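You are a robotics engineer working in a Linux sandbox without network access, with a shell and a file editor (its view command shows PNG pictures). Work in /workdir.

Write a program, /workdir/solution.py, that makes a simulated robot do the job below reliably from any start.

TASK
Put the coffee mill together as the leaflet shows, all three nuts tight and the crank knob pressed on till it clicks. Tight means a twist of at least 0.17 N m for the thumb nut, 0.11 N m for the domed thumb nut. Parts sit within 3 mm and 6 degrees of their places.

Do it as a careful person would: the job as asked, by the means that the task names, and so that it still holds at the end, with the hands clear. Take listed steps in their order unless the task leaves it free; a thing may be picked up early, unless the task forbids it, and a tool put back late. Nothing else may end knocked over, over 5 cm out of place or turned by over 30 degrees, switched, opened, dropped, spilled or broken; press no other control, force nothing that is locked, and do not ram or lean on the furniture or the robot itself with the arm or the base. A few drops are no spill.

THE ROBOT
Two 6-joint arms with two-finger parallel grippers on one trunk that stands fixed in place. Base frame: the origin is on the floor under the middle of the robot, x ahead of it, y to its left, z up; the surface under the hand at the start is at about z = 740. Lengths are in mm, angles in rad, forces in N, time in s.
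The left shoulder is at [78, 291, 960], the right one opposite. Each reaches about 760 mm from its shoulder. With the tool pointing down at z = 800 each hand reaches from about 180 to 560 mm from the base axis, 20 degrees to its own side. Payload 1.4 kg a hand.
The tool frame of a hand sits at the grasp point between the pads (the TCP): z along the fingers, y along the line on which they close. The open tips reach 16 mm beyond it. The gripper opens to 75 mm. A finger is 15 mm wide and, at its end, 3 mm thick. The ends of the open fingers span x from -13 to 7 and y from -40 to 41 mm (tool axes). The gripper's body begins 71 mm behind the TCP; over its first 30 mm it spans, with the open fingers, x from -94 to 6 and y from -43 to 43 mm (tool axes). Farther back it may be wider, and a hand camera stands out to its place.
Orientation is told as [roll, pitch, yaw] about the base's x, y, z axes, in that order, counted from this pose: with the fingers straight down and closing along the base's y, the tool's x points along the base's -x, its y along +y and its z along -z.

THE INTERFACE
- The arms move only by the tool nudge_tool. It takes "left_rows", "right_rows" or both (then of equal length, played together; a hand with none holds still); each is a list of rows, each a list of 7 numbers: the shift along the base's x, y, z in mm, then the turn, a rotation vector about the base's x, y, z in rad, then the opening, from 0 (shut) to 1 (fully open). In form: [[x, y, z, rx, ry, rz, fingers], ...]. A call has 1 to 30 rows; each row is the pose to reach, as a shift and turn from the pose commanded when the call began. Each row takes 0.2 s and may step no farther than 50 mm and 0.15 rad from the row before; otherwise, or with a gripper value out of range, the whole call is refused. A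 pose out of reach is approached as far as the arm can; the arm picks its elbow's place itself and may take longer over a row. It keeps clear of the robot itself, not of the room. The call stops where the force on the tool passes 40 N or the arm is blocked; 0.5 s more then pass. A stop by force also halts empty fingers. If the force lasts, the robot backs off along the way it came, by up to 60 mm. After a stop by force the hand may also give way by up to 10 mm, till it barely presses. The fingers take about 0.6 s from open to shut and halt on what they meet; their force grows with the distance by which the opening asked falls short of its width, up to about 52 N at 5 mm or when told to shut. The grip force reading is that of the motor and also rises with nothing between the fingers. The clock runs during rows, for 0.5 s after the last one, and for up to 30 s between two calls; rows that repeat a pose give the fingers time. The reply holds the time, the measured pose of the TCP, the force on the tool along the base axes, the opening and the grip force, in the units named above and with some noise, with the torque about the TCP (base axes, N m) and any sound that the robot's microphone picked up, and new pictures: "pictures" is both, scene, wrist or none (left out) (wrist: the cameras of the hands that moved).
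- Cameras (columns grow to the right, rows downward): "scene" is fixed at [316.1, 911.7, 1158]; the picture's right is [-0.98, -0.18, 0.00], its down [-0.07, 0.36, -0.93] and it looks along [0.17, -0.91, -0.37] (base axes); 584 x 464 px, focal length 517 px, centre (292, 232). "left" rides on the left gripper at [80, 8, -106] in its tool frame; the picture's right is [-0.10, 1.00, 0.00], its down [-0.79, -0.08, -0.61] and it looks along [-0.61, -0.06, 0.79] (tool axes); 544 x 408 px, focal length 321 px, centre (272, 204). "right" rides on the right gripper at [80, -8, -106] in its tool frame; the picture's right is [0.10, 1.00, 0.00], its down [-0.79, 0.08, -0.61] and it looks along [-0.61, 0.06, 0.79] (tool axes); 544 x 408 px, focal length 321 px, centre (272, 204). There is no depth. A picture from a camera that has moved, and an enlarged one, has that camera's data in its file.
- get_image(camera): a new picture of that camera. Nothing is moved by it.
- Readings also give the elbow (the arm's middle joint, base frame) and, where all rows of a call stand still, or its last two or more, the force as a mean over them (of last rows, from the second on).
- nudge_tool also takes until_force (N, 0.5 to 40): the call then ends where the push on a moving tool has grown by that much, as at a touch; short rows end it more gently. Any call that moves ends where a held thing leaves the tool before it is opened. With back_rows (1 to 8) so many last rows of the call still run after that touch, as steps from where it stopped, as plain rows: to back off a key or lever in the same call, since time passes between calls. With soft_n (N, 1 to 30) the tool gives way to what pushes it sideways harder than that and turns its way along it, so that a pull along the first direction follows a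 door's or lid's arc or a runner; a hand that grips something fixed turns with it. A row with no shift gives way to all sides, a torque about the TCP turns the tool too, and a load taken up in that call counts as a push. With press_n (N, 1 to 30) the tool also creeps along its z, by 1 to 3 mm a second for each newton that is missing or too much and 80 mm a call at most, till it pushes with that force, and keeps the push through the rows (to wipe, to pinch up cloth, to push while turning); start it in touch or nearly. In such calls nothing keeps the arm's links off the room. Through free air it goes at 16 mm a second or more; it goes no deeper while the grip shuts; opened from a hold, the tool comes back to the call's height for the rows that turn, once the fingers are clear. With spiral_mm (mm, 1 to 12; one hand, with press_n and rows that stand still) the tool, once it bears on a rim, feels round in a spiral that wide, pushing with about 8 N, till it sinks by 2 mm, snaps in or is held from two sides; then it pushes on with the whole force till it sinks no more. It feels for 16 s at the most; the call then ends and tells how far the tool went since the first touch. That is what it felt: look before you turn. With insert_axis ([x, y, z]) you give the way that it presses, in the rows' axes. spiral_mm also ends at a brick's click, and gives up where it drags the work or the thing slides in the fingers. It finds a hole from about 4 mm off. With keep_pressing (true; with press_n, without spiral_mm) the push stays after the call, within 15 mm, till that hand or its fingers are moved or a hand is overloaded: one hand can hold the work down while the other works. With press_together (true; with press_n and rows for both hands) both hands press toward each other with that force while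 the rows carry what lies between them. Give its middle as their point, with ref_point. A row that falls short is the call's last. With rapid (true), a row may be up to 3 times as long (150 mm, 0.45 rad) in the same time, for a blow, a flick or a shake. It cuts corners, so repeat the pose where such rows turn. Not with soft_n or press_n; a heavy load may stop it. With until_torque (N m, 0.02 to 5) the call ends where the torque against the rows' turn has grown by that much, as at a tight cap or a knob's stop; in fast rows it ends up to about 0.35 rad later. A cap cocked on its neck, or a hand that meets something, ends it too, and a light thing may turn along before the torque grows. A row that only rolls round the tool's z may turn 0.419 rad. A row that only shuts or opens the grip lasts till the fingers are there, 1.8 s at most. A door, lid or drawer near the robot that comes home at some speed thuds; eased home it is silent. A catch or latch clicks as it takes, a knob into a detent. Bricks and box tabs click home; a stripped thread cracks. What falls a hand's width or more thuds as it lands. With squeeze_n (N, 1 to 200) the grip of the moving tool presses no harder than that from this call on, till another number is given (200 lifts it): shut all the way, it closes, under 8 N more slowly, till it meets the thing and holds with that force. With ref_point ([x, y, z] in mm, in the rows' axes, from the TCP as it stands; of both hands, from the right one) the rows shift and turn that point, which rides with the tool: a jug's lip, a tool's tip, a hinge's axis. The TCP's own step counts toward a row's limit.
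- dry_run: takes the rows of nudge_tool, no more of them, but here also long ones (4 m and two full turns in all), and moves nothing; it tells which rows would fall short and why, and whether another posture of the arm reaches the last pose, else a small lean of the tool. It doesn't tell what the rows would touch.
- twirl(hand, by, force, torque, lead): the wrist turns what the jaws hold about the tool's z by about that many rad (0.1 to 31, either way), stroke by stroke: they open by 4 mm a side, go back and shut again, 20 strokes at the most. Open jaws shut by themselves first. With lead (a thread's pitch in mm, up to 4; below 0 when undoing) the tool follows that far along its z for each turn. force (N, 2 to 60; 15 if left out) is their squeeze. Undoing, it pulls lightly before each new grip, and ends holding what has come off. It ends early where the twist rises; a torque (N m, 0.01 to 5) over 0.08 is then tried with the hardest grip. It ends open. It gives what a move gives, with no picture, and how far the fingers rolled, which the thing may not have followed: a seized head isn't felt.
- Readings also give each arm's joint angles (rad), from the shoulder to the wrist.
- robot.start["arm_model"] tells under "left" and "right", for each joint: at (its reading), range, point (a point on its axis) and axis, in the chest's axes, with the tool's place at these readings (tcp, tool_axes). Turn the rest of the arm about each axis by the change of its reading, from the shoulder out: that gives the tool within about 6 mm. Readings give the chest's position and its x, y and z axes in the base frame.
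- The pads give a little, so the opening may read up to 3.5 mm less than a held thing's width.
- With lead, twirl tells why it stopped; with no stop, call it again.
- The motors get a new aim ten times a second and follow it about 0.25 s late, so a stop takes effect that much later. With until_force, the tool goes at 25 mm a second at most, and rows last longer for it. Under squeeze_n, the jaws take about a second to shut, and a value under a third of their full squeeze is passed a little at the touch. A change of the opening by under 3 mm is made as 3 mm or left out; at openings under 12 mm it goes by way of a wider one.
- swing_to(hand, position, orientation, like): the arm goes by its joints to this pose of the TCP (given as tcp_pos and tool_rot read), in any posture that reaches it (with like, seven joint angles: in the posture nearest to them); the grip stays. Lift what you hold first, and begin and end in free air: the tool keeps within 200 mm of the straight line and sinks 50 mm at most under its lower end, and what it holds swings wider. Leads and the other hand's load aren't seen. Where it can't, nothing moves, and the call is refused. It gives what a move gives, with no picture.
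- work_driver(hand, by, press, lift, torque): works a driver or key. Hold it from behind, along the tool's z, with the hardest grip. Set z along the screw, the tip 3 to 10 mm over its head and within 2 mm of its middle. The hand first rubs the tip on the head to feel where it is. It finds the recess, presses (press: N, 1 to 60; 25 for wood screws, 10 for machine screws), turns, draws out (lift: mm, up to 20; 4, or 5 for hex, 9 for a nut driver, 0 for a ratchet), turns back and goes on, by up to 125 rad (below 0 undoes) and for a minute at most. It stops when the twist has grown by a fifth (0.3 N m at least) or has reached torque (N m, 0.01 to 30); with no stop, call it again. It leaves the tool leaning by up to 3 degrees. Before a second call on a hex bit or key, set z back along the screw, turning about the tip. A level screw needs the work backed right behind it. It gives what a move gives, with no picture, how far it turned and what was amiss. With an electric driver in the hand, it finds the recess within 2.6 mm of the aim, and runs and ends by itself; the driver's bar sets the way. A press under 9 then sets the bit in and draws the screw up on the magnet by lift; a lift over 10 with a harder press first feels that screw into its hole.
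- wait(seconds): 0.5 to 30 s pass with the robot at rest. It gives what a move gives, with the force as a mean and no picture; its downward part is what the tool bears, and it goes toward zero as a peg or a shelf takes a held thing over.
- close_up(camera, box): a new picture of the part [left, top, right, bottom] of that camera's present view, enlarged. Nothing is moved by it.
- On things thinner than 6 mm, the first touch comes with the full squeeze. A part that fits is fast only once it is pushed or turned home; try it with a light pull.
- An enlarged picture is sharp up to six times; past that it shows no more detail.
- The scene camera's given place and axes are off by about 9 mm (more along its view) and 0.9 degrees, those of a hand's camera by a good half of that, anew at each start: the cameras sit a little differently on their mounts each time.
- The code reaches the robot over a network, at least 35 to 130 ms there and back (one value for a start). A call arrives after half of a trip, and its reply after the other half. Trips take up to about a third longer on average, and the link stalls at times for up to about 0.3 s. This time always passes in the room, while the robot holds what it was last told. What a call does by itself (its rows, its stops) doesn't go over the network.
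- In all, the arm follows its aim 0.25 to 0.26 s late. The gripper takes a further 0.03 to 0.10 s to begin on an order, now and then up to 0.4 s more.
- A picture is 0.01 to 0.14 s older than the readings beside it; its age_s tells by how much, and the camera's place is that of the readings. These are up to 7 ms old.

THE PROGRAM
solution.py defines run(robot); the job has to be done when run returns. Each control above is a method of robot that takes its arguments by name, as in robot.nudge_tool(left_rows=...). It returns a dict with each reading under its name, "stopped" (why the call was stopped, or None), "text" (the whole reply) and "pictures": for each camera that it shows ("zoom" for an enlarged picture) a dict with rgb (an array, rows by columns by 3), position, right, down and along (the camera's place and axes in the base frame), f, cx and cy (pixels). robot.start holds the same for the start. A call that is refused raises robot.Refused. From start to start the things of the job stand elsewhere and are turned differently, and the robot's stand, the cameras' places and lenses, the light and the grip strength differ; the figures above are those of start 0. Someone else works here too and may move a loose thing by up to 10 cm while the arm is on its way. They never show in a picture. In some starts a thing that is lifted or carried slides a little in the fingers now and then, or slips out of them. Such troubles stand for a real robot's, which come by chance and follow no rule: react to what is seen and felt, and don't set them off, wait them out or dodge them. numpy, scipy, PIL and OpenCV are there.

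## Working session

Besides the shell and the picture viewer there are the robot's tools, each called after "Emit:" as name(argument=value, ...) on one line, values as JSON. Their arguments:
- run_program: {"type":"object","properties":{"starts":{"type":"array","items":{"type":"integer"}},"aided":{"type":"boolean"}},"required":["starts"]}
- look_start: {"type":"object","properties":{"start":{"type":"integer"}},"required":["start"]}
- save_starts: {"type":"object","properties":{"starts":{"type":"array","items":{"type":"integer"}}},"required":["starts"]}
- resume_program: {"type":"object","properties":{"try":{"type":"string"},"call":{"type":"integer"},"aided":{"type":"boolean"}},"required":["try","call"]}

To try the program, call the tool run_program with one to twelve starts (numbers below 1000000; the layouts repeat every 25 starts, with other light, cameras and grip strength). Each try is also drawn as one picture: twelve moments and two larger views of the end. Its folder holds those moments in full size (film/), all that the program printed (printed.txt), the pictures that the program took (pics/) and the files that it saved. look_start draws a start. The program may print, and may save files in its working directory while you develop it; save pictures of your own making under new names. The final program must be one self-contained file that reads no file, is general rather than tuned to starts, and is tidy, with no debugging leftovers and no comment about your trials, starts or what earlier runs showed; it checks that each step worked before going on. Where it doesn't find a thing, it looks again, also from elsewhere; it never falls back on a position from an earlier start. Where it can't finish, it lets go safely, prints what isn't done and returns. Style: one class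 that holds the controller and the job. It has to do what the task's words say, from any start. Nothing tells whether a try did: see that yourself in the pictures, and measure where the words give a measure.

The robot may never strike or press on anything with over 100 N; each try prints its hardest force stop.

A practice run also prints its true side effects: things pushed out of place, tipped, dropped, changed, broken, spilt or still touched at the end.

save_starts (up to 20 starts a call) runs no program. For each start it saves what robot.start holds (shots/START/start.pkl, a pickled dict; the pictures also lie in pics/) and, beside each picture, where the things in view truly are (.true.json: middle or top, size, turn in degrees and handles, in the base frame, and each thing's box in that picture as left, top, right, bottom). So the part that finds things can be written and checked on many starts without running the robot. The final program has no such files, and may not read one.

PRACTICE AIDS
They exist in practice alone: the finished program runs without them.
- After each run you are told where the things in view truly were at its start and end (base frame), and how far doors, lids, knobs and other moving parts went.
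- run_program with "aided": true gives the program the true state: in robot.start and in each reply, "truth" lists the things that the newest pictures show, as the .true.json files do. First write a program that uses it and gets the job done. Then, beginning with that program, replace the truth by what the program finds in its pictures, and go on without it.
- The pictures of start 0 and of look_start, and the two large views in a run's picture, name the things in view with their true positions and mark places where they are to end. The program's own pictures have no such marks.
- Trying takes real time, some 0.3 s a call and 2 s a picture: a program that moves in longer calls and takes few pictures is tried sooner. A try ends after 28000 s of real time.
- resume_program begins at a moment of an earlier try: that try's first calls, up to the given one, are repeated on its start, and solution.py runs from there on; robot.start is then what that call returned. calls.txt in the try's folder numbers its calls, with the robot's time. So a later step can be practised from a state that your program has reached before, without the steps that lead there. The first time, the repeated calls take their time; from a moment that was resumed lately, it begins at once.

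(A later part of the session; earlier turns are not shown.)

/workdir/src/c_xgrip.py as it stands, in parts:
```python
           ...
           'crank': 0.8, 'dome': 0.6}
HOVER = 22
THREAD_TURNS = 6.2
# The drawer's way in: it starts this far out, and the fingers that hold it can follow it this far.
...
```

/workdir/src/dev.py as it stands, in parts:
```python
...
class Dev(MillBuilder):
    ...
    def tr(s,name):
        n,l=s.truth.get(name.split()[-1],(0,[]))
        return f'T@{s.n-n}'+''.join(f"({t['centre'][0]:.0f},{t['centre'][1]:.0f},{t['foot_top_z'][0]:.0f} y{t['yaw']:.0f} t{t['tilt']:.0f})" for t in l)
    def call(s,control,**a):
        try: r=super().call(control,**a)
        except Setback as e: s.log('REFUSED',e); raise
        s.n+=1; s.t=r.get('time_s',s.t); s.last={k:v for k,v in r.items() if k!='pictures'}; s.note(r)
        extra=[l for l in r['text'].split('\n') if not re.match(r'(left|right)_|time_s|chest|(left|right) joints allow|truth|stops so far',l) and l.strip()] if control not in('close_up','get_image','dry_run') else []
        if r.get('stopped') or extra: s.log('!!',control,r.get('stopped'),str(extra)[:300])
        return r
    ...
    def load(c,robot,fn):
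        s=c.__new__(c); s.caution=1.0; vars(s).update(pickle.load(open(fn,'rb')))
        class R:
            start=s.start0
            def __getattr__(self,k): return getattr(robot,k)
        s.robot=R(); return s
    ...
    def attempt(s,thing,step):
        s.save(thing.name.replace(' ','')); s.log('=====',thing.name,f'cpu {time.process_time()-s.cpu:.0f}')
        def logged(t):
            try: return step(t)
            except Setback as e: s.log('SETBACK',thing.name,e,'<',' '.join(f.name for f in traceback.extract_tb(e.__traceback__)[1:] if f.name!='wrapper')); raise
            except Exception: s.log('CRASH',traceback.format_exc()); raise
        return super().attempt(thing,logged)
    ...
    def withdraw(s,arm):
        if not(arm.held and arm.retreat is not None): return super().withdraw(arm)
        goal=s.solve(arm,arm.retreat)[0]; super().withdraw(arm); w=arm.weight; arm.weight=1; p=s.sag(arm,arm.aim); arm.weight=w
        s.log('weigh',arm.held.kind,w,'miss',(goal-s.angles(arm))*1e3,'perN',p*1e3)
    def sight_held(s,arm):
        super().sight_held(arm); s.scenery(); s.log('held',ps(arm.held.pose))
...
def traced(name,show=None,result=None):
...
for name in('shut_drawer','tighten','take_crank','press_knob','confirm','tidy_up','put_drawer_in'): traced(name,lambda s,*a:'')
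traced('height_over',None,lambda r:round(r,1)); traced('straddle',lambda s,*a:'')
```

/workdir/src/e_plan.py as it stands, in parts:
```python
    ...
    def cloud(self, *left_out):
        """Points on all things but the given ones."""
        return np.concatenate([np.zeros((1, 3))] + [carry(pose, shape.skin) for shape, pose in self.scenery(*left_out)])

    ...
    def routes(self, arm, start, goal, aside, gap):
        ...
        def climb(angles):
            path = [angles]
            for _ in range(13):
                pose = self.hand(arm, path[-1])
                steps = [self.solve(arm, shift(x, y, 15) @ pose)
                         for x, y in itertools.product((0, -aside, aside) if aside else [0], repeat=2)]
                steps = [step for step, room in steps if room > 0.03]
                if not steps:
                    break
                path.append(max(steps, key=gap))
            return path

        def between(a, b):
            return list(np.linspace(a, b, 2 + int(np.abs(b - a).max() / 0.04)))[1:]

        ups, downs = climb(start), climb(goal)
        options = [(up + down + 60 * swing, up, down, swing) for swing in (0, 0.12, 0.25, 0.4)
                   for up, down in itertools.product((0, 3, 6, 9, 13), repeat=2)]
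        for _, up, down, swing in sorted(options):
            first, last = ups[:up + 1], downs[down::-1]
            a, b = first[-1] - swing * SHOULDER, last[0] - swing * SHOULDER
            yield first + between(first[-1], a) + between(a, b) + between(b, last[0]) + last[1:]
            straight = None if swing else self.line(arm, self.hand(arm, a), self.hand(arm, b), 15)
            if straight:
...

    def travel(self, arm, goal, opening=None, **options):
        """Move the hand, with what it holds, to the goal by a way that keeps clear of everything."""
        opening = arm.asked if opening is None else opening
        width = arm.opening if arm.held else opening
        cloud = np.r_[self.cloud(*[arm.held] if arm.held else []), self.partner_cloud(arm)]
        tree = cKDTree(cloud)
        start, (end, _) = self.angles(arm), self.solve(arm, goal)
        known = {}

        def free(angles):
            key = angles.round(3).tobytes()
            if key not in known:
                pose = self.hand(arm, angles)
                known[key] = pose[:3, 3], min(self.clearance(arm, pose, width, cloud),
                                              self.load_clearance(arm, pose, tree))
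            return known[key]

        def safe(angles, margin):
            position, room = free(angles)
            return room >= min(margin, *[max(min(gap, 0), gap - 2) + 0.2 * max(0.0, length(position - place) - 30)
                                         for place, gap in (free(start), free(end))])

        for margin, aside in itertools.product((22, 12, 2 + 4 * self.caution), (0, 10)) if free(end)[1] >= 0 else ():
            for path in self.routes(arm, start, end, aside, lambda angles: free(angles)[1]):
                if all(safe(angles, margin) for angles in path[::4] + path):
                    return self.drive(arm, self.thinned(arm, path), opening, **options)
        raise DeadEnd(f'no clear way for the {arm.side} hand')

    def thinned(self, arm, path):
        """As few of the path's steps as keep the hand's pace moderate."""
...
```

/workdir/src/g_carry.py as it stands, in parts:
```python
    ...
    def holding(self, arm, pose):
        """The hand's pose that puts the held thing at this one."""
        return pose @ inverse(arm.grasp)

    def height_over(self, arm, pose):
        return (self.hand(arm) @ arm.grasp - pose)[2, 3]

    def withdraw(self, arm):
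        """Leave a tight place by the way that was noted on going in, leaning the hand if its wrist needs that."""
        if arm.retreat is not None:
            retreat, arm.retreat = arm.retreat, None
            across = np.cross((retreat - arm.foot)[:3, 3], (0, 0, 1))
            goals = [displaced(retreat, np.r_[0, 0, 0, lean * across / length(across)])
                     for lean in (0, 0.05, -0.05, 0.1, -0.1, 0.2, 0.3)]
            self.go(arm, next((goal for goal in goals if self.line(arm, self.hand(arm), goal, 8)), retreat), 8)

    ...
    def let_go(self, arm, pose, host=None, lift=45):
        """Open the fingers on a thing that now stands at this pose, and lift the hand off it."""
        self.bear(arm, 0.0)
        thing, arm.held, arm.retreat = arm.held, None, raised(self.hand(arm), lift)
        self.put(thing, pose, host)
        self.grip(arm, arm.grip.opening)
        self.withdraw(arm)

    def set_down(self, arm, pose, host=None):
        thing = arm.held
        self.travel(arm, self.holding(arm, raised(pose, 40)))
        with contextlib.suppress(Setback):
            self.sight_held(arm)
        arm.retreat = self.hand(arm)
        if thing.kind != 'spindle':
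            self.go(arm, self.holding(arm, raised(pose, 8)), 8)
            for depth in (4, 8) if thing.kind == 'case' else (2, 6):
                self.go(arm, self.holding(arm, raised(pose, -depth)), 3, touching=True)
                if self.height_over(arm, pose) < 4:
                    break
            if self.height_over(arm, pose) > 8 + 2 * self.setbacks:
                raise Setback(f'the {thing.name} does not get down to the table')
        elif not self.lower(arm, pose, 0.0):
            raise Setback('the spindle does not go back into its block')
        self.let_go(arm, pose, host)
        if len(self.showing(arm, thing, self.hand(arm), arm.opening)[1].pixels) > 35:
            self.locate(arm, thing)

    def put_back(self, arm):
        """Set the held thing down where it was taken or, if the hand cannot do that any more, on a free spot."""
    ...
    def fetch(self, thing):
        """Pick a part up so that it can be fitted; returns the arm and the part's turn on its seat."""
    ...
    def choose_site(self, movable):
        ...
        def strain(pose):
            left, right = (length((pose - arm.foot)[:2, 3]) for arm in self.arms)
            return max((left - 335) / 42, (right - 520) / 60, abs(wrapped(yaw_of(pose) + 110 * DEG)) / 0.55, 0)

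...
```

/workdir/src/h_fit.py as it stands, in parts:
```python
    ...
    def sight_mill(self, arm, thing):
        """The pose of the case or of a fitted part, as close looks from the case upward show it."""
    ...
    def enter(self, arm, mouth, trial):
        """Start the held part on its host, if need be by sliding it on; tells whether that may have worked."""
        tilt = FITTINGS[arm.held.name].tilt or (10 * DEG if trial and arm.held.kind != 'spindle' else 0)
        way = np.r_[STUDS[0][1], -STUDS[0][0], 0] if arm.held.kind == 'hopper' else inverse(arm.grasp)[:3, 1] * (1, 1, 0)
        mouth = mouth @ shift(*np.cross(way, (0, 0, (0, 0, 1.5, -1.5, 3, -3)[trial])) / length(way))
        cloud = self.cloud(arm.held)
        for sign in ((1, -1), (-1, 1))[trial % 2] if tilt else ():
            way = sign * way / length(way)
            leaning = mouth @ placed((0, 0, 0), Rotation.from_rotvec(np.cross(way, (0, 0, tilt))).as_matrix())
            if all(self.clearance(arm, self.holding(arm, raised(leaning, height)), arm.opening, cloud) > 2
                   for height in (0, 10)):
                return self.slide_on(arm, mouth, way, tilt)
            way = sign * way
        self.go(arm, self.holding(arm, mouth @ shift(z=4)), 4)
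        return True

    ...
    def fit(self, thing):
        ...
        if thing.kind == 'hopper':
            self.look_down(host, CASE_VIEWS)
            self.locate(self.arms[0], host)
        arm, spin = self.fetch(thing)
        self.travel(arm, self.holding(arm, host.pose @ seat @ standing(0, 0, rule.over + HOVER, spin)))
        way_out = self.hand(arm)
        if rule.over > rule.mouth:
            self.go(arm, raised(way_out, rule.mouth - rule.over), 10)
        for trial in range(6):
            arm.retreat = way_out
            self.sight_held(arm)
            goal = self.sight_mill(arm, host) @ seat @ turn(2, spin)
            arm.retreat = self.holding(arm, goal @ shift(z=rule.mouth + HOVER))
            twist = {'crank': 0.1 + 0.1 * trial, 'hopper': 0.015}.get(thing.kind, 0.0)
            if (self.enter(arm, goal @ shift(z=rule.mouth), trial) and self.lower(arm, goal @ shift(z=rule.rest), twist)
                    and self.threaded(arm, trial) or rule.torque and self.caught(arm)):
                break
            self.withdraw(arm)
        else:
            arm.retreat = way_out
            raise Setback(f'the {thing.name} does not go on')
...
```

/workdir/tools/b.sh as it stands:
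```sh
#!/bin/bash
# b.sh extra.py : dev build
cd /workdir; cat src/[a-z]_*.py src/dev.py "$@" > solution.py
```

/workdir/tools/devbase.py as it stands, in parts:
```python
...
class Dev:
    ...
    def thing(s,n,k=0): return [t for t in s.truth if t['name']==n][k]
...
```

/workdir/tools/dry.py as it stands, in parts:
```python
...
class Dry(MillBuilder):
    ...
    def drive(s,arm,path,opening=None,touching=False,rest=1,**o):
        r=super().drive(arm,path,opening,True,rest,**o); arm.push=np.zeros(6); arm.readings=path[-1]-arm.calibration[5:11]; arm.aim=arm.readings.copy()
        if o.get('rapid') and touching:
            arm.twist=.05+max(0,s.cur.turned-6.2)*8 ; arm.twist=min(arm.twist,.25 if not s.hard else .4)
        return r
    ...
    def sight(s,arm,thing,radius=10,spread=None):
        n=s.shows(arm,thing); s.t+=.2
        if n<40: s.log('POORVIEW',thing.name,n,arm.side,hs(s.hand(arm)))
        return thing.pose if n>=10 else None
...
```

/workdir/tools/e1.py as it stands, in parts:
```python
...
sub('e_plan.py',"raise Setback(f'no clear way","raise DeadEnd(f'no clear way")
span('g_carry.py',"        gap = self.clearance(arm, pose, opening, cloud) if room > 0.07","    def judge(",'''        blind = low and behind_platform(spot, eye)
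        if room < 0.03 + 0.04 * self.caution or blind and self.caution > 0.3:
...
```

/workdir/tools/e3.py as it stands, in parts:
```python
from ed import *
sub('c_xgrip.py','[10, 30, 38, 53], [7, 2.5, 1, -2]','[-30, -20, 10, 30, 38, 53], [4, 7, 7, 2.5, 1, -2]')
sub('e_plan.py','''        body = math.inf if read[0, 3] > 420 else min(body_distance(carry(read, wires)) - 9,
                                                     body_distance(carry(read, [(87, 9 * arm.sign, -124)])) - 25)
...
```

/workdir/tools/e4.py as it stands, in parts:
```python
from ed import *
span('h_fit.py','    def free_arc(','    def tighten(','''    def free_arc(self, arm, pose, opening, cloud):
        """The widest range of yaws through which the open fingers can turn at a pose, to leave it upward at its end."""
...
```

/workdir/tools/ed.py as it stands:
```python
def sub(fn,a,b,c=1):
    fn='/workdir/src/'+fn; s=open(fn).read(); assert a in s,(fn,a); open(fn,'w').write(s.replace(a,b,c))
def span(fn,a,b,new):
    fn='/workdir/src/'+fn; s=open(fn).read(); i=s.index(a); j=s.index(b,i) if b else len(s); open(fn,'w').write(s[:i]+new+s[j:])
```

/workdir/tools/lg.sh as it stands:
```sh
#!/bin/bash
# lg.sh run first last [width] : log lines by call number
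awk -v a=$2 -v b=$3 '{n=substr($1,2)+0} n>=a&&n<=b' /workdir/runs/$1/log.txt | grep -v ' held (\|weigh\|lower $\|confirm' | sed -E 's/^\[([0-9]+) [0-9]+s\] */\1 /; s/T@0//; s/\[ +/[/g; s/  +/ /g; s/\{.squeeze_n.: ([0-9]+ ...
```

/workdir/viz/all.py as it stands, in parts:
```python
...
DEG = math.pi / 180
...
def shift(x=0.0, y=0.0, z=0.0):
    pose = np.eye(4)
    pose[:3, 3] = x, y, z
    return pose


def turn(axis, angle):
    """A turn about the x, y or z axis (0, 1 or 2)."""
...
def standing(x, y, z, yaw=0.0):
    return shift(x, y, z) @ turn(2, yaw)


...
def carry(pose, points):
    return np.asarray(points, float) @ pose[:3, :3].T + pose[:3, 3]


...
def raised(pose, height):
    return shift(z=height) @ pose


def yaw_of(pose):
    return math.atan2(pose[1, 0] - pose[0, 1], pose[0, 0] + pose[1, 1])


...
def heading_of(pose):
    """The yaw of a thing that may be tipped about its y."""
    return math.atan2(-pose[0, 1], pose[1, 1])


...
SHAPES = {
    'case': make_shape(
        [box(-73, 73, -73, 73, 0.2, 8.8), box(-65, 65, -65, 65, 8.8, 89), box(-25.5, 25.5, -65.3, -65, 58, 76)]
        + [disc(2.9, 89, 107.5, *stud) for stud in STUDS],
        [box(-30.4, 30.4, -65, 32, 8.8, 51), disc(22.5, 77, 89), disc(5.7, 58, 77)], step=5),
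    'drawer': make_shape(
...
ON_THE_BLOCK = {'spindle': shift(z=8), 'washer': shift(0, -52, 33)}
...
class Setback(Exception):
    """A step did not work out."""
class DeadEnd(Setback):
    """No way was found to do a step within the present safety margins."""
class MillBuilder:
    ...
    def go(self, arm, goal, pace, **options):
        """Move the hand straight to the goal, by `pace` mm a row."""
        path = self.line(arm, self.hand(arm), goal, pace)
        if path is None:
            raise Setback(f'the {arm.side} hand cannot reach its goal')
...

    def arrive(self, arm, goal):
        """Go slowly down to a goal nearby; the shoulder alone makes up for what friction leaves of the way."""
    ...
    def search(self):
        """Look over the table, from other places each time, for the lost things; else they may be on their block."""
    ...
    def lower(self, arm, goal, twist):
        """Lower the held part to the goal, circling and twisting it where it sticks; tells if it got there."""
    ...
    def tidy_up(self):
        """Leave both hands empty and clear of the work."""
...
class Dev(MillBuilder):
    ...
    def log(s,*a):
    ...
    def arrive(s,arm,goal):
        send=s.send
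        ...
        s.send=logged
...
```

```bash
cd /workdir && n=$(grep "== washer" runs/052_start196/log.txt | sed -E 's/^\[([0-9]+).*/\1/'); tools/lg.sh 052_start196 $n 900 170 | head -120
```

```text
587 see l crank 0.87/529 (395.1,170.5,905.2 y-101.7 t-1.7,-7.5) (392,129,892 y-101 t8)
587 rise -> -1.0
587 ===== washer cpu 238
587 pick right washer (530,-87,786 y4 p41)
592 see r washer 0.99/331 (528.1,-89.1,773.4 y-71.3 t-0.6,-0.1) (541,-84,773 y-72 t0)
594 arrive 7 [1.6 -2.9 0.5]
594 straddle 
595 see r washer 0.94/357 (526.8,-89.7,774.2 y-71.3 t-1.4,-0.4) (541,-84,773 y-72 t0)
596 grip r 8 19.2 (524,-90,786 y4 p41)
597 grip r 200 18.4 (524,-90,786 y4 p41)
600 see r washer* 0.90/250 (526.7,-89.4,820.3 y-71.3 t-1.7,-0.8) (541,-84,817 y-72 t1)
602 see r washer* 0.91/277 (393.9,170.2,952.8 y-11.1 t0.4,0.8) (398,176,948 y-12 t3)
603 see r case 0.82/1329 (394.0,166.1,744.0 y-111.0 t0.8,0.6) (400,170,740 y-109 t0)
604 see r spindle 0.84/996 (395.1,167.1,803.9 y-102.4 t0.7,0.2) (400,170,800 y-11 t0)
604 slide_on [-1. 0.3 -0. ] (393,170,963 y64 p39)
[3.4 -1.4 -0.5][-1.7 1.1 0.7][-1.1 3.1 -1.7]610 slide_on -> False
612 see r washer* 0.89/295 (398.2,166.9,958.5 y-12.3 t0.4,-0.2) (405,173,956 y-13 t1)
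613 see r case 0.81/1180 (392.2,166.8,741.7 y-110.8 t0.7,0.7) (400,170,740 y-109 t0)
614 see r spindle 0.83/974 (393.0,167.5,801.6 y-102.1 t0.6,0.8) (399,170,800 y-10 t0)
614 slide_on [1. -0.3 0. ] (398,168,969 y63 p40)
[-1.1 4.8 0.8][1.9 2. 0.8][5.1 3.1 2.8]620 slide_on -> False
622 see r washer* 0.89/299 (396.3,169.5,953.4 y-11.6 t-0.4,0.7) (402,176,951 y-12 t2)
623 see r case 0.81/1242 (394.0,167.2,741.2 y-111.0 t0.4,0.5) (400,170,740 y-109 t0)
624 see r spindle 0.86/983 (394.5,166.9,801.5 y-101.7 t0.3,0.6) (399,170,800 y-10 t0)
624 slide_on [-1. 0.3 -0. ] (396,171,964 y64 p40)
[3.5 0.3 2.3][0.7 2.3 3. ][-3.3 3.7 3.4][-2.7 5.4 0.7]631 slide_on -> False
633 see r washer* 0.92/279 (396.0,169.1,953.2 y-11.7 t-0.0,0.3) (403,175,951 y-12 t1)
634 see r case 0.82/1258 (390.8,166.9,741.6 y-110.8 t0.9,0.8) (400,170,740 y-109 t0)
635 see r spindle 0.82/994 (391.4,167.8,801.7 y-100.9 t1.1,0.8) (399,171,800 y-10 t0)
635 slide_on [1. -0.3 0. ] (396,170,963 y64 p40)
[-2.2 2.1 0.6][4.2 1.7 1.2][5.6 3.5 1.8]641 slide_on -> False
643 see r washer* 0.91/290 (395.2,171.1,954.6 y-10.6 t0.6,0.6) (401,178,952 y-11 t2)
644 see r case 0.76/1232 (392.3,166.0,742.2 y-111.2 t0.9,0.9) (400,170,740 y-109 t0)
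645 see r spindle 0.83/976 (393.1,167.6,801.9 y-100.7 t1.0,0.5) (399,171,800 y-9 t0)
645 slide_on [-1. 0.3 -0. ] (395,172,964 y65 p40)
[2.6 1.4 2. ][-3.1 3.7 -1.5][-3.3 1.9 -11.7]651 slide_on -> True
651 lower -> False
653 see r washer* 0.89/285 (396.9,168.3,951.2 y-10.8 t1.3,0.4) (404,175,948 y-11 t2)
654 see r case 0.83/1264 (392.3,167.5,741.3 y-110.7 t0.5,-0.0) (400,170,740 y-109 t0)
655 see r spindle 0.85/986 (392.4,166.7,801.6 y-100.9 t0.7,0.6) (399,169,800 y-9 t1)
655 slide_on [1. -0.3 0. ] (397,170,962 y64 p40)
[-1.7 2.7 3. ][4.2 2.2 1.8][6.5 3.5 2.9]661 slide_on -> False
662 SETBACK washer the washer does not go on < finish_part fit
663 grip r 200 18.4 (395,170,965 y64 p40)
664 set_down (528.1,-89.1,773.4 y-71.3 t0.0,0.0)
666 see r washer* 0.92/268 (526.9,-89.2,809.4 y-71.0 t0.5,0.4) (546,-83,805 y-71 t1)
668 height_over -> 1.8
668 height_over -> 1.8
668 let_go (532,-88,785 y4 p41)
672 see r washer 0.99/329 (537.5,-87.7,775.4 y-71.3 t-0.8,-0.1) (551,-82,773 y-72 t0)
672 pick right washer (533,-88,789 y4 p36)
675 see r washer 1.00/316 (538.0,-87.6,773.1 y-71.3 t-0.8,-0.0) (551,-82,773 y-72 t0)
677 arrive 7 [-0.2 0.6 -2.2]
678 arrive 2 [0.7 0.4 0.2]
678 straddle 
679 see r washer 0.98/365 (536.9,-87.6,773.6 y-71.3 t-1.3,-0.2) (551,-82,773 y-72 t0)
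680 grip r 8 19.2 (533,-89,784 y4 p35)
681 grip r 200 18.4 (533,-89,784 y4 p35)
684 see r washer* 0.96/249 (538.1,-88.4,820.9 y-71.4 t-1.4,-0.9) (552,-83,818 y-71 t1)
684 SETBACK washer no clear way for the right hand < finish_part fit travel
685 grip r 200 18.4 (535,-89,830 y3 p35)
685 set_down (538.0,-87.6,773.1 y-71.3 t0.0,0.0)
687 see r washer* 0.96/252 (536.4,-86.3,813.5 y-71.1 t0.1,-0.2) (552,-80,812 y-71 t1)
689 height_over -> 1.6
689 height_over -> 1.6
689 let_go (537,-86,783 y4 p34)
693 see r washer 0.66/296 (535.7,-82.4,771.9 y-71.3 t0.1,-0.0) (557,-78,764 y-78 t34)
693 pick left washer (530,-81,784 y-11 p52)
697 see l washer 0.67/330 (543.7,-78.5,774.0 y-71.3 t-0.1,0.2) (557,-78,764 y-78 t34)
699 arrive 7 [2.4 2.4 1. ]
699 straddle 
700 see l washer 0.67/262 (545.8,-82.0,771.4 y-71.3 t-0.1,-0.3) (557,-78,764 y-78 t34)
702 see l washer 0.70/292 (543.7,-82.0,770.9 y-71.3 t0.2,-0.1) (557,-78,764 y-78 t34)
703 grip l 8 19.2 (540,-83,787 y-11 p53)
704 grip l 200 18.4 (540,-83,787 y-11 p53)
707 see l washer* 0.72/313 (541.2,-74.2,816.6 y-71.1 t1.4,-3.6) (558,-73,803 y-82 t34)
709 see l washer* 0.73/320 (398.3,166.6,956.1 y-70.4 t0.0,-3.0) (407,166,944 y-81 t32)
710 see l case 0.64/717 (392.0,169.1,741.2 y-109.7 t1.0,0.1) (400,170,740 y-109 t0)
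711 see l spindle 0.64/723 (393.2,169.1,801.3 y-100.0 t0.7,0.1) (399,170,800 y-9 t0)
711 slide_on [-0.9 0.5 -0. ] (396,167,966 y-10 p54)
[5.1 -2.2 0. ][-1.5 3.7 1.5][0.6 3.3 -0.5]717 slide_on -> False
719 see l washer* 0.73/290 (397.7,167.3,954.5 y-70.5 t-0.4,-0.0) (405,167,943 y-82 t31)
720 see l case 0.66/749 (393.3,169.8,741.4 y-109.6 t0.4,-0.3) (400,170,740 y-109 t0)
721 see l spindle 0.62/739 (395.0,169.0,801.2 y-100.5 t-0.0,-0.1) (399,170,800 y-8 t1)
721 slide_on [0.9 -0.5 0. ] (393,169,964 y-10 p55)
[-3. 2.5 -0.9][-2.3 2.7 -1.5][5.1 -0.2 -1.7][5.5 -0.6 -5.3]728 slide_on -> True
[2.2 1.8 3. ][1.2 2.4 1.7]730 lower -> True
731 see l washer* 0.82/223 (397.5,168.0,921.3 y-70.3 t-2.1,-2.2) (408,167,911 y-82 t29)
731 threaded -> False
733 see l washer* 0.79/302 (395.1,167.7,954.3 y-70.7 t-1.5,3.7) (405,165,943 y-83 t29)
734 see l case 0.64/687 (397.5,168.0,741.3 y-109.8 t-1.1,0.2) (400,170,740 y-109 t0)
735 see l spindle 0.63/695 (396.6,167.8,801.1 y-100.7 t-0.9,0.3) (398,170,800 y-8 t2)
735 slide_on [-0.9 0.5 -0. ] (393,168,965 y-11 p56)
[2.4 -1.8 -0.8][3.8 -0.7 -2.1][-4.3 3.5 -3. ][-3.3 3.9 -5.9]742 slide_on -> True
[1.3 3.5 2.3][0.5 3.3 1.3]744 lower -> True
745 see l washer* 0.74/212 (398.1,168.3,920.9 y-70.5 t-3.7,-2.9) (409,168,911 y-83 t28)
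745 threaded -> False
747 see l washer* 0.85/360 (390.2,165.9,953.7 y-70.8 t-3.1,-8.1) (405,166,944 y-83 t29)
748 see l case 0.66/652 (396.9,168.1,741.0 y-108.4 t-1.2,-0.3) (400,170,740 y-109 t0)
749 see l spindle 0.61/677 (395.4,168.1,801.1 y-98.8 t-1.2,-0.3) (398,170,800 y-8 t2)
749 slide_on [0.9 -0.5 0. ] (393,169,964 y-11 p57)
[-1.9 1.3 -1.1][-1.6 2. -2.8][6. -2.5 -3. ][5.3 -1.5 -5.4]756 slide_on -> True
[-0.5 0.6 -0.3]757 lower -> True
758 see l washer* 0.81/315 (393.3,168.2,916.6 y-68.7 t-1.0,4.1) (409,169,910 y-82 t29)
758 threaded -> False
760 see l washer* 0.86/382 (388.1,164.7,953.5 y-69.0 t-2.6,-2.4) (408,167,944 y-82 t29)
761 see l case 0.57/526 (388.5,167.9,742.6 y-109.3 t-0.1,-0.0) (400,170,740 y-109 t0)
762 see l spindle 0.59/524 (388.4,167.9,802.6 y-99.9 t-0.0,-0.0) (398,170,800 y-8 t1)
762 slide_on [-0.9 0.5 -0. ] (396,171,964 y-9 p59)
[2.6 -2. -2. ][2.6 -1.9 -3.2][2.9 -1.5 -6. ][-5.3 2.8 -6.4][-4.4 2.9 -10.1]770 slide_on -> True
770 lower -> False
772 see l washer* 0.80/384 (388.5,168.7,955.9 y-70.3 t-0.8,-1.1) (409,169,946 y-84 t32)
773 see l case 0.63/449 (387.7,168.4,742.8 y-109.1 t0.2,-0.2) (400,170,740 y-109 t0)
774 see l spindle 0.63/471 (387.9,168.1,802.8 y-100.1 t0.2,-0.1) (398,170,800 y-8 t1)
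774 slide_on [0.9 -0.5 0. ] (397,174,965 y-10 p58)
[-2.8 2.3 -3.2][-2.4 2.1 -3.6][-1.7 2.5 -3.5][3.7 1.4 -2.3][0.5 2.6 -7.1]782 slide_on -> True
[0.3 -0.3 -1.5]783 lower -> True
784 see l washer* 0.79/208 (388.4,168.4,914.0 y-70.3 t2.2,0.6) (409,168,910 y-84 t33)
784 threaded -> False
785 SETBACK washer the washer does not go on < finish_part fit
```

```bash
cd /workdir && cat > tools/bias.py <<'E'
import re,glob,sys,math,numpy as np
np.set_printoptions(precision=1,suppress=True,linewidth=190)
P=re.compile(r'see (\w) ([a-z ]+?)(\*?) ([\d.]+)/\d+ d \[[^]]*\] \(([-\d.]+),([-\d.]+),([-\d.]+) y([-\d.]+) t([-\d.]+),([-\d.]+)\) T@0\(([-\d]+),([-\d]+),([-\d]+) y(-?\d+) t(\d+)\)')
H=re.compile(r'\((\d+),(-?\d+),(\d+) y(-?\d+) p(\d+)\)')
rows=[]
for f in sorted(glob.glob('runs/04[679]_start*/log.txt')+glob.glob('runs/05[1-9]_start*/log.txt')):
    L=open(f).read().split('\n'); held=None; trial={}; pick=None
    for i,l in enumerate(L):
        if ' pick ' in l: trial={}; pick=H.search(l)
        m=P.search(l)
        if not m: continue
        v=[float(x) for x in m.groups()[4:]]
        if m[3]: held=(m[2],v,m[1],i)
        elif held and m[2]=='spindle' and i-held[3]<5 and held[0] in('washer','dome','lid','bush','wheel'):
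            name,h,side,_=held; held=None; k=trial[name]=trial.get(name,-1)+1
            top=np.array(v[:2])+130*np.radians(v[4:6]); e=(np.array(h[6:8])-h[:2])-(np.array(v[6:8])-top)
            nx=[H.search(x) for x in L[i:i+25] if ('slide_on [' in x or 'let_go' in x) and H.search(x)]
            if not nx: continue
            yaw=math.radians(float(nx[0][4])); p=float(nx[0][5]); c,s=math.cos(yaw),math.sin(yaw)
            rows.append((name,side,f[5:17],k,p,c*e[0]+s*e[1],-s*e[0]+c*e[1],(h[8]-h[2])-(v[8]-v[2])))
for name in('lid','bush','wheel','washer','dome'):
    for lo,hi in((0,8),(8,19),(19,30),(30,38),(38,60)):
        for first in(1,0):
            a=np.array([r[5:] for r in rows if r[0]==name and lo<=r[4]<hi and (r[3]==0)==first])
            if len(a): print(name,lo,hi,'first' if first else 'later',len(a),a.mean(0),a.std(0))
import collections
print([(r[2],r[4],r[3]+1) for i,r in enumerate(rows) if r[0]=='washer' and (i+1==len(rows) or rows[i+1][0]!='washer') and (r[3]>0 or r[4]>30)])
E
python tools/bias.py
```

```text
lid 8 19 first 50 [-3.   0.3  3.6] [1.1 0.5 1.6]
lid 8 19 later 2 [-1.2  0.3 -1.4] [1.1 0.4 1.3]
lid 19 30 first 2 [-2.9 -0.5  4. ] [0.6 0.5 0.3]
bush 0 8 first 6 [-0.9  0.   0.6] [0.9 0.3 1. ]
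bush 8 19 first 32 [-0.4  0.2  0.2] [0.5 0.5 0.6]
bush 8 19 later 2 [ 0.8 -0.3 -0.4] [0.2 0.  0.2]
bush 19 30 first 15 [ 1.3  0.2 -1. ] [0.8 0.8 0.6]
bush 38 60 first 1 [ 1.7  0.6 -1.4] [0. 0. 0.]
wheel 8 19 first 34 [-0.4  0.   0.3] [0.7 0.4 0.6]
wheel 19 30 first 18 [-0.2  0.2 -0.2] [0.9 0.4 0.8]
wheel 19 30 later 1 [-0.3 -0.5  1. ] [0. 0. 0.]
wheel 30 38 first 1 [-2.   0.7  1. ] [0. 0. 0.]
washer 0 8 first 1 [0.  0.7 0.8] [0. 0. 0.]
washer 8 19 first 16 [-0.6 -0.2  1.2] [1.2 0.8 0.7]
washer 8 19 later 2 [-1.3  0.1  1.2] [0.1 0.4 0.2]
washer 19 30 first 23 [-0.2 -0.1  0.6] [1.  0.6 0.6]
washer 19 30 later 3 [ 0.7 -0.2  0.8] [0.3 0.4 0.5]
washer 30 38 first 9 [ 1.8 -0.3  0.1] [0.9 0.6 0.5]
washer 30 38 later 18 [ 2.2  0.  -0.1] [0.9 0.4 0.8]
washer 38 60 first 2 [ 4.   0.1 -5.9] [0.6 0.6 5. ]
washer 38 60 later 10 [ 6.9 -0.1 -4.8] [2.4 1.2 4. ]
dome 0 8 first 2 [0.8 0.2 1.2] [0.5 0.2 1.1]
dome 0 8 later 2 [ 0.5  0.9 -0.1] [0.  0.3 0.1]
dome 8 19 first 30 [ 0.9 -0.6  0.3] [0.8 0.9 0.6]
dome 8 19 later 6 [ 1.9 -0.8 -0.7] [0.2 0.8 0.9]
dome 19 30 first 13 [ 1.  -0.1 -0.3] [1.7 0.7 0.8]
dome 19 30 later 9 [ 2.6 -0.8 -0.5] [1.1 1.  0.6]
dome 30 38 first 4 [ 0.9 -0.2 -0.6] [1.1 0.2 0.4]
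dome 30 38 later 3 [ 2.8  0.1 -0.8] [0.  0.1 0.3]
[('047_start102', 34.0, 2), ('047_start121', 34.0, 1), ('049_start126', 34.0, 1), ('049_start132', 13.0, 2), ('049_start134', 34.0, 5), ('049_start138', 33.0, 4), ('051_start163', 33.0, 2), ('052_start177', 34.0, 6), ('052_start182', 12.0, 2), ('052_start183', 25.0, 4), ('052_start184', 32.0, 4), ('052_start191', 34.0, 2), ('052_start196', 58.0, 6)]
```

```bash
cd /workdir && cat > tools/perp.py <<'E'
import re,glob,sys,math,numpy as np
np.set_printoptions(precision=1,suppress=True,linewidth=190)
H=re.compile(r'\((\d+),(-?\d+),(\d+) y(-?\d+) p(\d+)\)'); V=lambda s:np.array([float(x) for x in re.search(r'\[([^]]*)\]',s)[1].split()])
rows=[]
for f in sorted(glob.glob('runs/04[679]_start*/log.txt')+glob.glob('runs/05[1-9]_start*/log.txt')):
    L=[l[l.index(']')+1:] for l in open(f).read().split('\n') if l.startswith('[')]
    for i,l in enumerate(L):
        m=re.search(r'see \w ([a-z ]+)\* .* y([-\d.]+) t',l)
        if m: name=m[1].split()[-1]; yaw=float(m[2])
        if 'slide_on [' in l:
            way=V(l); h=H.search(l); ats=[]
            for x in L[i+1:i+12]:
                if ' at [' in x: ats.append(V(x))
                if 'slide_on ->' in x: ok='True' in x; break
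            n=np.cross(way,(0,0,1)); a=math.radians(float(h[4])-yaw); fw=np.array([math.cos(a),math.sin(a),0]); n*=np.sign(n@fw)
            if len(ats)>=3: rows.append((name,float(h[5]),ats[0]@n,ats[-2]@n,ats[-1]@n,ok))
for name in('ring','hopper','nut','crank','washer','dome','knob'):
    for lo,hi in((0,8),(8,19),(19,30),(30,45)):
        a=np.array([r[2:] for r in rows if r[0]==name and lo<=r[1]<hi],float)
        if len(a)>3: print(name,lo,len(a),a.mean(0)[:3],a.std(0)[:3],'ok%.2f'%a[:,3].mean(),'corr %.2f'%np.corrcoef(a[:,0],a[:,1])[0,1], 'fail perp',a[a[:,3]==0][:,1][:14])
E
python tools/perp.py
```

```text
ring 0 18 [ 0.3 -0.   0.2] [0.6 1.1 0.9] ok1.00 corr 0.00 fail perp []
ring 8 45 [-0.1 -0.3 -0.2] [0.6 0.7 0.6] ok0.98 corr 0.07 fail perp [-1.]
hopper 8 5 [-0.  -0.4  0.4] [0.3 0.5 0.8] ok1.00 corr 0.25 fail perp []
hopper 19 89 [0.1 0.4 0.3] [0.8 1.8 1.7] ok0.76 corr 0.40 fail perp [ 3.3  3.4  2.5 -1.4 -3.2 -0.1 -1.7 -2.3 -2.  -1.8 -4.3 -2.9 -2.3  3.6]
nut 0 11 [0.1 0.7 0.6] [0.8 0.6 0.8] ok1.00 corr -0.43 fail perp []
nut 8 85 [-0.1 -0.2 -0.2] [0.8 1.3 1.3] ok0.91 corr 0.42 fail perp [-1.6 -2.4 -2.4 -0.6  4.2  2.2  2.3  0.5]
nut 19 45 [0.1 0.  0.1] [0.7 1.8 2.2] ok0.69 corr 0.38 fail perp [-3.1  1.7 -2.8 -0.4 -2.9 -0.4 -0.2  0.   5.3 -2.2  4.9  3.5  1.8  1.1]
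crank 0 52 [-0.1 -0.7 -0.2] [0.7 0.8 0.7] ok0.94 corr 0.39 fail perp [-1.5 -1.2  1.3]
crank 8 21 [-0.1 -0.2  0. ] [0.4 0.7 0.5] ok1.00 corr 0.45 fail perp []
washer 8 18 [-0.3  0.4  0.1] [0.5 0.9 0.6] ok0.94 corr 0.31 fail perp [-0.9]
washer 19 26 [-0.1  0.2 -0.5] [0.7 0.8 0.7] ok1.00 corr 0.46 fail perp []
washer 30 33 [0.6 1.4 2.1] [1.1 1.2 2.2] ok0.33 corr 0.76 fail perp [0.5 0.5 1.7 1.9 1.3 0.9 2.4 0.5 0.9 0.6 1.5 2.3 3.3 1.4]
dome 0 4 [-0.3 -1.1 -1.1] [0.6 0.4 0.9] ok0.50 corr -0.32 fail perp [-1.  -1.7]
dome 8 36 [-0.4 -0.2 -0.3] [0.7 0.8 1.2] ok0.83 corr 0.34 fail perp [ 0.4 -1.   0.  -1.3  0.2 -0. ]
dome 19 22 [-0.   0.4  0.8] [1.  1.3 2. ] ok0.59 corr 0.62 fail perp [ 1.6  1.6  2.  -0.3  2.2 -0.5  0.5  3.1  1.1]
dome 30 7 [-0.  -0.1 -1.1] [0.9 2.  1.8] ok0.57 corr 0.71 fail perp [-1.9 -2.6 -1.8]
knob 8 26 [ 0.3 -0.4  0. ] [1. 2. 1.] ok0.92 corr 0.26 fail perp [-3.8  1.9]
knob 19 17 [-0.3 -0.1 -0.4] [0.6 1.5 0.9] ok1.00 corr -0.32 fail perp []
knob 30 12 [-0.   0.2  0.2] [0.4 2.1 2.1] ok0.83 corr 0.73 fail perp [ 1.  -2.4]
```

```bash
cd /workdir && cat > tools/bias2.py <<'E'
import re,glob,sys,math,numpy as np
np.set_printoptions(precision=1,suppress=True,linewidth=190)
P=re.compile(r'see (\w) ([a-z ]+?)(\*?) ([\d.]+)/\d+ d \[[^]]*\] \(([-\d.]+),([-\d.]+),([-\d.]+) y([-\d.]+) t([-\d.]+),([-\d.]+)\) T@0(.*)')
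Q=re.compile(r'\(([-\d]+),([-\d]+),([-\d]+) y(-?\d+) t(\d+)\)')
H=re.compile(r'\((\d+),(-?\d+),(\d+) y(-?\d+) p(\d+)\)')
rows=[]
R=lambda a:np.array([[math.cos(a),-math.sin(a)],[math.sin(a),math.cos(a)]])
for f in sorted(glob.glob('runs/04[679]_start*/log.txt')+glob.glob('runs/05[1-9]_start*/log.txt')):
    L=open(f).read().split('\n'); held=None; trial={}
    for i,l in enumerate(L):
        if ' pick ' in l: trial={}
        m=P.search(l)
        if not m: continue
        v=[float(x) for x in m.groups()[4:10]]; T=[np.array(t,float) for t in Q.findall(m[11])]
        if not T: continue
        t=min(T,key=lambda t:np.linalg.norm(t[:3]-v[:3]))
        if m[3]: held=(m[2],v,t,i)
        elif held and m[2]=='case' and i-held[3]<3 and held[0].split()[-1] in('nut','hopper','ring','spindle') and held[1][2]>830:
            name,h,ht,_=held; held=None; k=trial[name]=trial.get(name,-1)+1
            stud=np.array({'first nut':(52.5,52.5),'second nut':(-52.5,-52.5)}.get(name,(0,0)))
            b=np.array(h[:2])-(np.array(v[:2])+108*np.radians(v[4:6])+R(math.radians(v[3]))@stud)
            e=ht[:2]-(t[:2]+R(math.radians(t[3]))@stud)-b
            nx=[H.search(x) for x in L[i:i+25] if ('slide_on [' in x or 'let_go' in x) and H.search(x)]
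            if not nx: continue
            yaw=math.radians(float(nx[0][4])); p=float(nx[0][5]); e=R(-yaw)@e
            rows.append((name.split()[-1],0,f[5:17],k,p,*e,(ht[2]-h[2])-(t[2]-v[2])))
for name in('ring','spindle','hopper','nut'):
    for lo,hi in((0,8),(8,19),(19,30),(30,38),(38,60)):
        for first in(1,0):
            a=np.array([r[5:] for r in rows if r[0]==name and lo<=r[4]<hi and (r[3]==0)==first])
            if len(a): print(name,lo,hi,'first' if first else 'later',len(a),np.median(a,0),a.std(0))
for n in('nut','hopper','spindle'): print(n,[(r[2][9:],r[4],r[3]+1) for i,r in enumerate(rows) if r[0]==n and (i+1==len(rows) or rows[i+1][3]==0) and r[3]>1])
E
python tools/bias2.py; for f in runs/05[12]_start*/log.txt; do awk '/=====/{if(c>2)printf "%s:%d ",n,c; n=$(NF-2); c=0} /slide_on \[/{c++} END{if(c>2)printf "%s:%d ",n,c}' $f; done
```

```text
ring 0 8 first 13 [-0.1  0.   0.4] [0.3 0.4 0.3]
ring 0 8 later 5 [-0.5 -0.4  0.2] [0.4 0.3 0.3]
ring 8 19 first 43 [-0.1  0.2  0.4] [0.5 0.5 0.4]
ring 8 19 later 2 [-0.1  0.   0.1] [0.2 0.6 0.4]
ring 19 30 first 2 [0.5 0.1 0.3] [0.3 0.1 0.1]
ring 30 38 first 1 [-0.9 -1.   0.4] [0. 0. 0.]
ring 30 38 later 1 [-1.  -0.5  0.6] [0. 0. 0.]
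spindle 8 19 first 7 [-3.5 -1.3  0.6] [1.2 1.1 0.7]
spindle 8 19 later 1 [-3.7 -0.6  1.2] [0. 0. 0.]
spindle 19 30 first 24 [-1.7 -0.2 -0.7] [2.  1.1 0.9]
spindle 19 30 later 1 [ 2.4  1.2 -1.2] [0. 0. 0.]
spindle 30 38 first 12 [-1.7  0.5 -1. ] [1.5 1.  0.5]
spindle 30 38 later 6 [-3.6 -1.4 -1.2] [3.8 2.8 1. ]
spindle 38 60 first 5 [-1.8 -0.3 -1.2] [1.8 1.  0.7]
spindle 38 60 later 5 [-4.2 -0.3 -2.3] [3.5 3.3 0.7]
hopper 8 19 first 5 [-0.1  0.3 -0.4] [0.4 0.3 0.7]
hopper 19 30 first 53 [ 0.   0.1 -0.7] [1.3 0.7 1.3]
hopper 19 30 later 36 [ 0.1 -0.1 -1. ] [1.  0.8 1.3]
hopper 30 38 later 2 [ 1.9  0.5 -6.7] [0.1 0.  3.1]
nut 0 8 first 11 [-0.7  0.2  0.4] [1.1 0.3 1. ]
nut 8 19 first 74 [-0.7 -0.2  0.3] [1.  0.7 0.7]
nut 8 19 later 11 [-0.4  0.2  0.2] [0.6 0.4 0.8]
nut 19 30 first 25 [ 0.7  0.1 -0.9] [0.9 0.6 0.5]
nut 19 30 later 20 [ 1.  -0.1 -1.2] [0.9 0.5 0.5]
nut 30 38 first 2 [-0.2  0.1 -0.6] [0.9 1.1 0.1]
nut 38 60 first 1 [ 2.9 -1.  -0.5] [0. 0. 0.]
nut 38 60 later 5 [ 1.9 -1.2 -0.6] [0.3 0.3 0.5]
nut [('111', 27.0, 4), ('106', 28.0, 6), ('126', 55.0, 6), ('129', 28.0, 6), ('134', 27.0, 4), ('138', 15.0, 3), ('174', 16.0, 4)]
hopper [('113', 25.0, 3), ('103', 24.0, 5), ('120', 24.0, 6), ('132', 32.0, 4), ('148', 26.0, 3), ('154', 27.0, 3), ('163', 26.0, 3), ('170', 24.0, 3), ('184', 28.0, 5), ('189', 28.0, 4)]
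spindle [('108', 41.0, 3), ('109', 41.0, 4), ('185', 35.0, 3), ('196', 44.0, 4)]
hopper:3 dome:3 hopper:3 hopper:3 dome:6 nut:4 washer:6 washer:4 hopper:5 washer:4 hopper:4 dome:4 knob:4 dome:4 washer:12 
```

```bash
cd /workdir && head -c 600 runs/052_start196/calls.txt; echo; ls runs/052_start196 | grep -v '^v0\|^ck_' ; ls runs/052_start196/pics | head -8; du -sh runs; df -h /workdir | tail -1
cat > /tmp/p2.py <<'E'
from ed import *
sub('c_xgrip.py','''HOVER = 22
''','''# The flatter the camera's view of a small held part, the nearer it seems: the hand's pitch (degrees) and the error.
SHORTFALL = {'washer': ((25, 34, 41), (0, 3.2, 5.5)), 'dome': ((13, 25), (1, 2)), 'nut': ((15, 25, 45), (0, 0.8, 2.5))}
# How far across the way that it is slid on a part is set, try by try.
SIDESTEPS = 0, 0, 1.5, -1.5, 3, -3, 4.5, -4.5, 2, -2
HOVER = 22
''')
sub('g_carry.py','''    def height_over(self''','''    def aimed(self, arm, pose):
        """The pose at which the held thing must seem to be, to be at this one."""
        hand = self.holding(arm, pose)
        heading = turn(2, heading_of(hand))[:3, 0]
        pitch = math.asin(hand[:3, 2] @ heading) / DEG
        return shift(*-heading * np.interp(pitch, *SHORTFALL.get(arm.held.kind, ([0], [0])))) @ pose

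    def height_over(self''')
sub('g_carry.py','''        arm.retreat = self.hand(arm)
        if thing.kind != 'spindle':
            self.go(arm, self.holding(arm, raised(pose, 8)), 8)
''','''        arm.retreat = self.hand(arm)
        if thing.kind == 'washer' and host:
            perch = self.sight(arm, host)
            pose = pose if perch is None else self.aimed(arm, standing(*carry(perch, ON_THE_BLOCK['washer'][:3, 3]),
                                                                       yaw_of(pose)))
            self.arrive(arm, self.holding(arm, raised(pose, 4)))
        elif thing.kind != 'spindle':
            self.go(arm, self.holding(arm, raised(pose, 8)), 8)
        if thing.kind != 'spindle':
''')
sub('h_fit.py','''(0, 0, (0, 0, 1.5, -1.5, 3, -3)[trial])''','''(0, 0, SIDESTEPS[trial])''')
sub('h_fit.py','''        for trial in range(6):
''','''        for trial in range(len(SIDESTEPS) if thing.name in ON_THE_BLOCK else 6):
''')
sub('h_fit.py','''            goal = self.sight_mill(arm, host) @ seat @ turn(2, spin)
''','''            goal = self.aimed(arm, self.sight_mill(arm, host) @ seat @ turn(2, spin))
''')
sub('g_carry.py','''(right - 520) / 60,''','''(right - 500) / (80 - 20 * self.caution),
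                      ''')
span('e_plan.py','''    def travel(self''','''        cloud = np.r_[self.cloud(*[arm.held]''','''    def find_way(self, arm, goal, width):
        """Joint angles that lead the hand, with what it holds, to the goal and keep it clear of everything; or None."""
''')
sub('e_plan.py','''                    return self.drive(arm, self.thinned(arm, path), opening, **options)
        raise DeadEnd(f'no clear way for the {arm.side} hand')
''','''                    return path

    def travel(self, arm, goal, opening=None, **options):
        """Move the hand to the goal by a clear way; a narrow one is better than putting down what it holds."""
        opening = arm.asked if opening is None else opening
        path = self.find_way(arm, goal, arm.opening if arm.held else opening)
        if path is None and arm.held:
            self.caution /= 4
            path = self.find_way(arm, goal, arm.opening)
        if path is None:
            raise DeadEnd(f'no clear way for the {arm.side} hand')
        return self.drive(arm, self.thinned(arm, path), opening, **options)
''')
E
PYTHONPATH=/workdir/tools python /tmp/p2.py; grep -n -A22 "def set_down" src/g_carry.py; sed -n 43,57p tools/dry.py | cut -c1-200
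```

```text
1 4.0 s nudge_tool
2 8.0 s nudge_tool
3 8.1 s get_image
4 13.9 s nudge_tool
5 14.0 s get_image
6 20.4 s nudge_tool
7 20.4 s get_image
8 24.7 s nudge_tool
9 24.7 s get_image
10 29.2 s nudge_tool
11 33.4 s nudge_tool
12 33.4 s get_image
13 39.1 s nudge_tool
14 39.2 s get_image
15 43.0 s nudge_tool
16 43.1 s get_image
17 49.8 s nudge_tool
18 49.8 s get_image
19 52.6 s nudge_tool
20 52.6 s get_image
21 56.0 s nudge_tool
22 56.1 s get_image
23 89.2 s nudge_tool
24 93.0 s nudge_tool
25 93.1 s get_image
26 93.7 s close_up
27 95.6 s nudge_tool
28 97.5 s nudge_tool
29 99.3 s nudge_tool
30 100.1 s nudge
calls.txt
film
film.png
log.txt
pics
printed.txt
solution.py
survey.pkl
000_left.json
000_left.png
000_right.json
000_right.png
000_scene.json
000_scene.png
004_left.json
004_left.png
8.9G	runs
/dev/vda        252G   11G   71G  13% /
187:    def set_down(self, arm, pose, host=None):
188-        thing = arm.held
189-        self.travel(arm, self.holding(arm, raised(pose, 40)))
190-        with contextlib.suppress(Setback):
191-            self.sight_held(arm)
192-        arm.retreat = self.hand(arm)
193-        if thing.kind == 'washer' and host:
194-            perch = self.sight(arm, host)
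195-            pose = pose if perch is None else self.aimed(arm, standing(*carry(perch, ON_THE_BLOCK['washer'][:3, 3]),
196-                                                                       yaw_of(pose)))
197-            self.arrive(arm, self.holding(arm, raised(pose, 4)))
198-        elif thing.kind != 'spindle':
199-            self.go(arm, self.holding(arm, raised(pose, 8)), 8)
200-        if thing.kind != 'spindle':
201-            for depth in (4, 8) if thing.kind == 'case' else (2, 6):
202-                self.go(arm, self.holding(arm, raised(pose, -depth)), 3, touching=True)
203-                if self.height_over(arm, pose) < 4:
204-                    break
205-            if self.height_over(arm, pose) > 8 + 2 * self.setbacks:
206-                raise Setback(f'the {thing.name} does not get down to the table')
207-        elif not self.lower(arm, pose, 0.0):
208-            raise Setback('the spindle does not go back into its block')
209-        self.let_go(arm, pose, host)
    def travel(s,arm,goal,opening=None,**o):
        try: return super().travel(arm,goal,opening,**o)
        except Setback:
            from t9 import why
            w=arm.opening if arm.held else max(opening or 0,arm.opening); cloud=np.r_[s.cloud(*[arm.held] if arm.held else []),s.partner_cloud(arm)]; tree=cKDTree(cloud)
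            f=lambda p:(why(s,arm,p,w,cloud).round(),round(s.load_clearance(arm,p,tree)))
            s.log('NOWAY from',hs(s.hand(arm)),*f(s.hand(arm)),'to',hs(goal),*f(goal))
            if V:
                R=[]
                for path in s.routes(arm,s.angles(arm),s.solve(arm,goal)[0],0,lambda a:0):
                    P=[s.hand(arm,a) for a in path]; P=[p for p in P if min(length((p-goal)[:3,3]),length((p-P[0])[:3,3]))>60] or P
                    g=[min(s.clearance(arm,p,w,cloud),s.load_clearance(arm,p,tree)) for p in P]; R.append((min(g),len(R),P[np.argmin(g)]))
                g,i,p=max(R,key=lambda r:r[0]); s.log(' best',round(g),i,hs(p),*f(p))
            raise
    def search(s):
```

```bash
cd /workdir && cat > /tmp/p3.py <<'E'
from ed import *
span('g_carry.py','''    def set_down(self, arm, pose, host=None):''','''        self.let_go(arm, pose, host)
        if len(''','''    def touch_down(self, arm, pose, exactly):
        """Lower the held thing till it stands at the pose; tells if it got there."""
        if exactly:
            self.arrive(arm, self.holding(arm, raised(pose, 5)))
        else:
            self.go(arm, self.holding(arm, raised(pose, 8)), 8)
        for depth in (4, 8) if arm.held.kind == 'case' else (2, 6):
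            self.go(arm, self.holding(arm, raised(pose, -depth)), 3, touching=True)
            height = (self.hand(arm) @ arm.grasp - pose)[2, 3]
            if height < 4:
                break
        return height < 8 + 2 * self.setbacks

    def set_down(self, arm, pose, host=None):
        thing = arm.held
        self.travel(arm, self.holding(arm, raised(pose, 40)))
        with contextlib.suppress(Setback):
            self.sight_held(arm)
        arm.retreat = self.hand(arm)
        block = self.sight(arm, host) if host and thing.kind == 'washer' else None
        if block is not None:
            pose = self.aimed(arm, standing(*(block @ ON_THE_BLOCK['washer'])[:3, 3], yaw_of(pose)))
        if not (self.lower(arm, pose, 0.0) if thing.kind == 'spindle' else self.touch_down(arm, pose, bool(host))):
            raise Setback(f'the {thing.name} does not get down to its place')
''')
span('g_carry.py','''    def height_over(self''','''    def withdraw(self''','')
sub('dev.py',"traced('height_over',None,lambda r:round(r,1)); ","traced('touch_down',None,str); ")
E
PYTHONPATH=/workdir/tools python /tmp/p3.py; cat > exp/k2.py <<'E'
def run(robot):
    s=Dev.load(robot,'/workdir/runs/052_start196/ck_0587_washer.pkl')
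    for t in s.things.values(): t.shape=SHAPES[t.kind]
    s.call('wait',seconds=0.5)
    for a in s.arms: a.aim=a.readings.copy(); a.asked=a.opening; a.doubt=a.doubt+.01**2
    k=s.things['washer']
    def trip(t):
        arm,_=s.fetch(t); s.sight_held(arm); s.sight_held(arm); s.put_back(arm)
    try:
        for _ in range(3): s.attempt(k,trip)
        s.attempt(k,s.finish_part); s.attempt(s.things['dome'],s.finish_part)
    except Exception: s.log('CRASH',traceback.format_exc()); print(traceback.format_exc()[-600:])
    s.tidy_up(); s.log(s.tr('washer'))
E
tools/b.sh exp/k2.py; ls runs/052_start196/ck_05*
```

```text
runs/052_start196/ck_0504_bush.pkl
runs/052_start196/ck_0531_wheel.pkl
runs/052_start196/ck_0556_crank.pkl
runs/052_start196/ck_0587_washer.pkl
```

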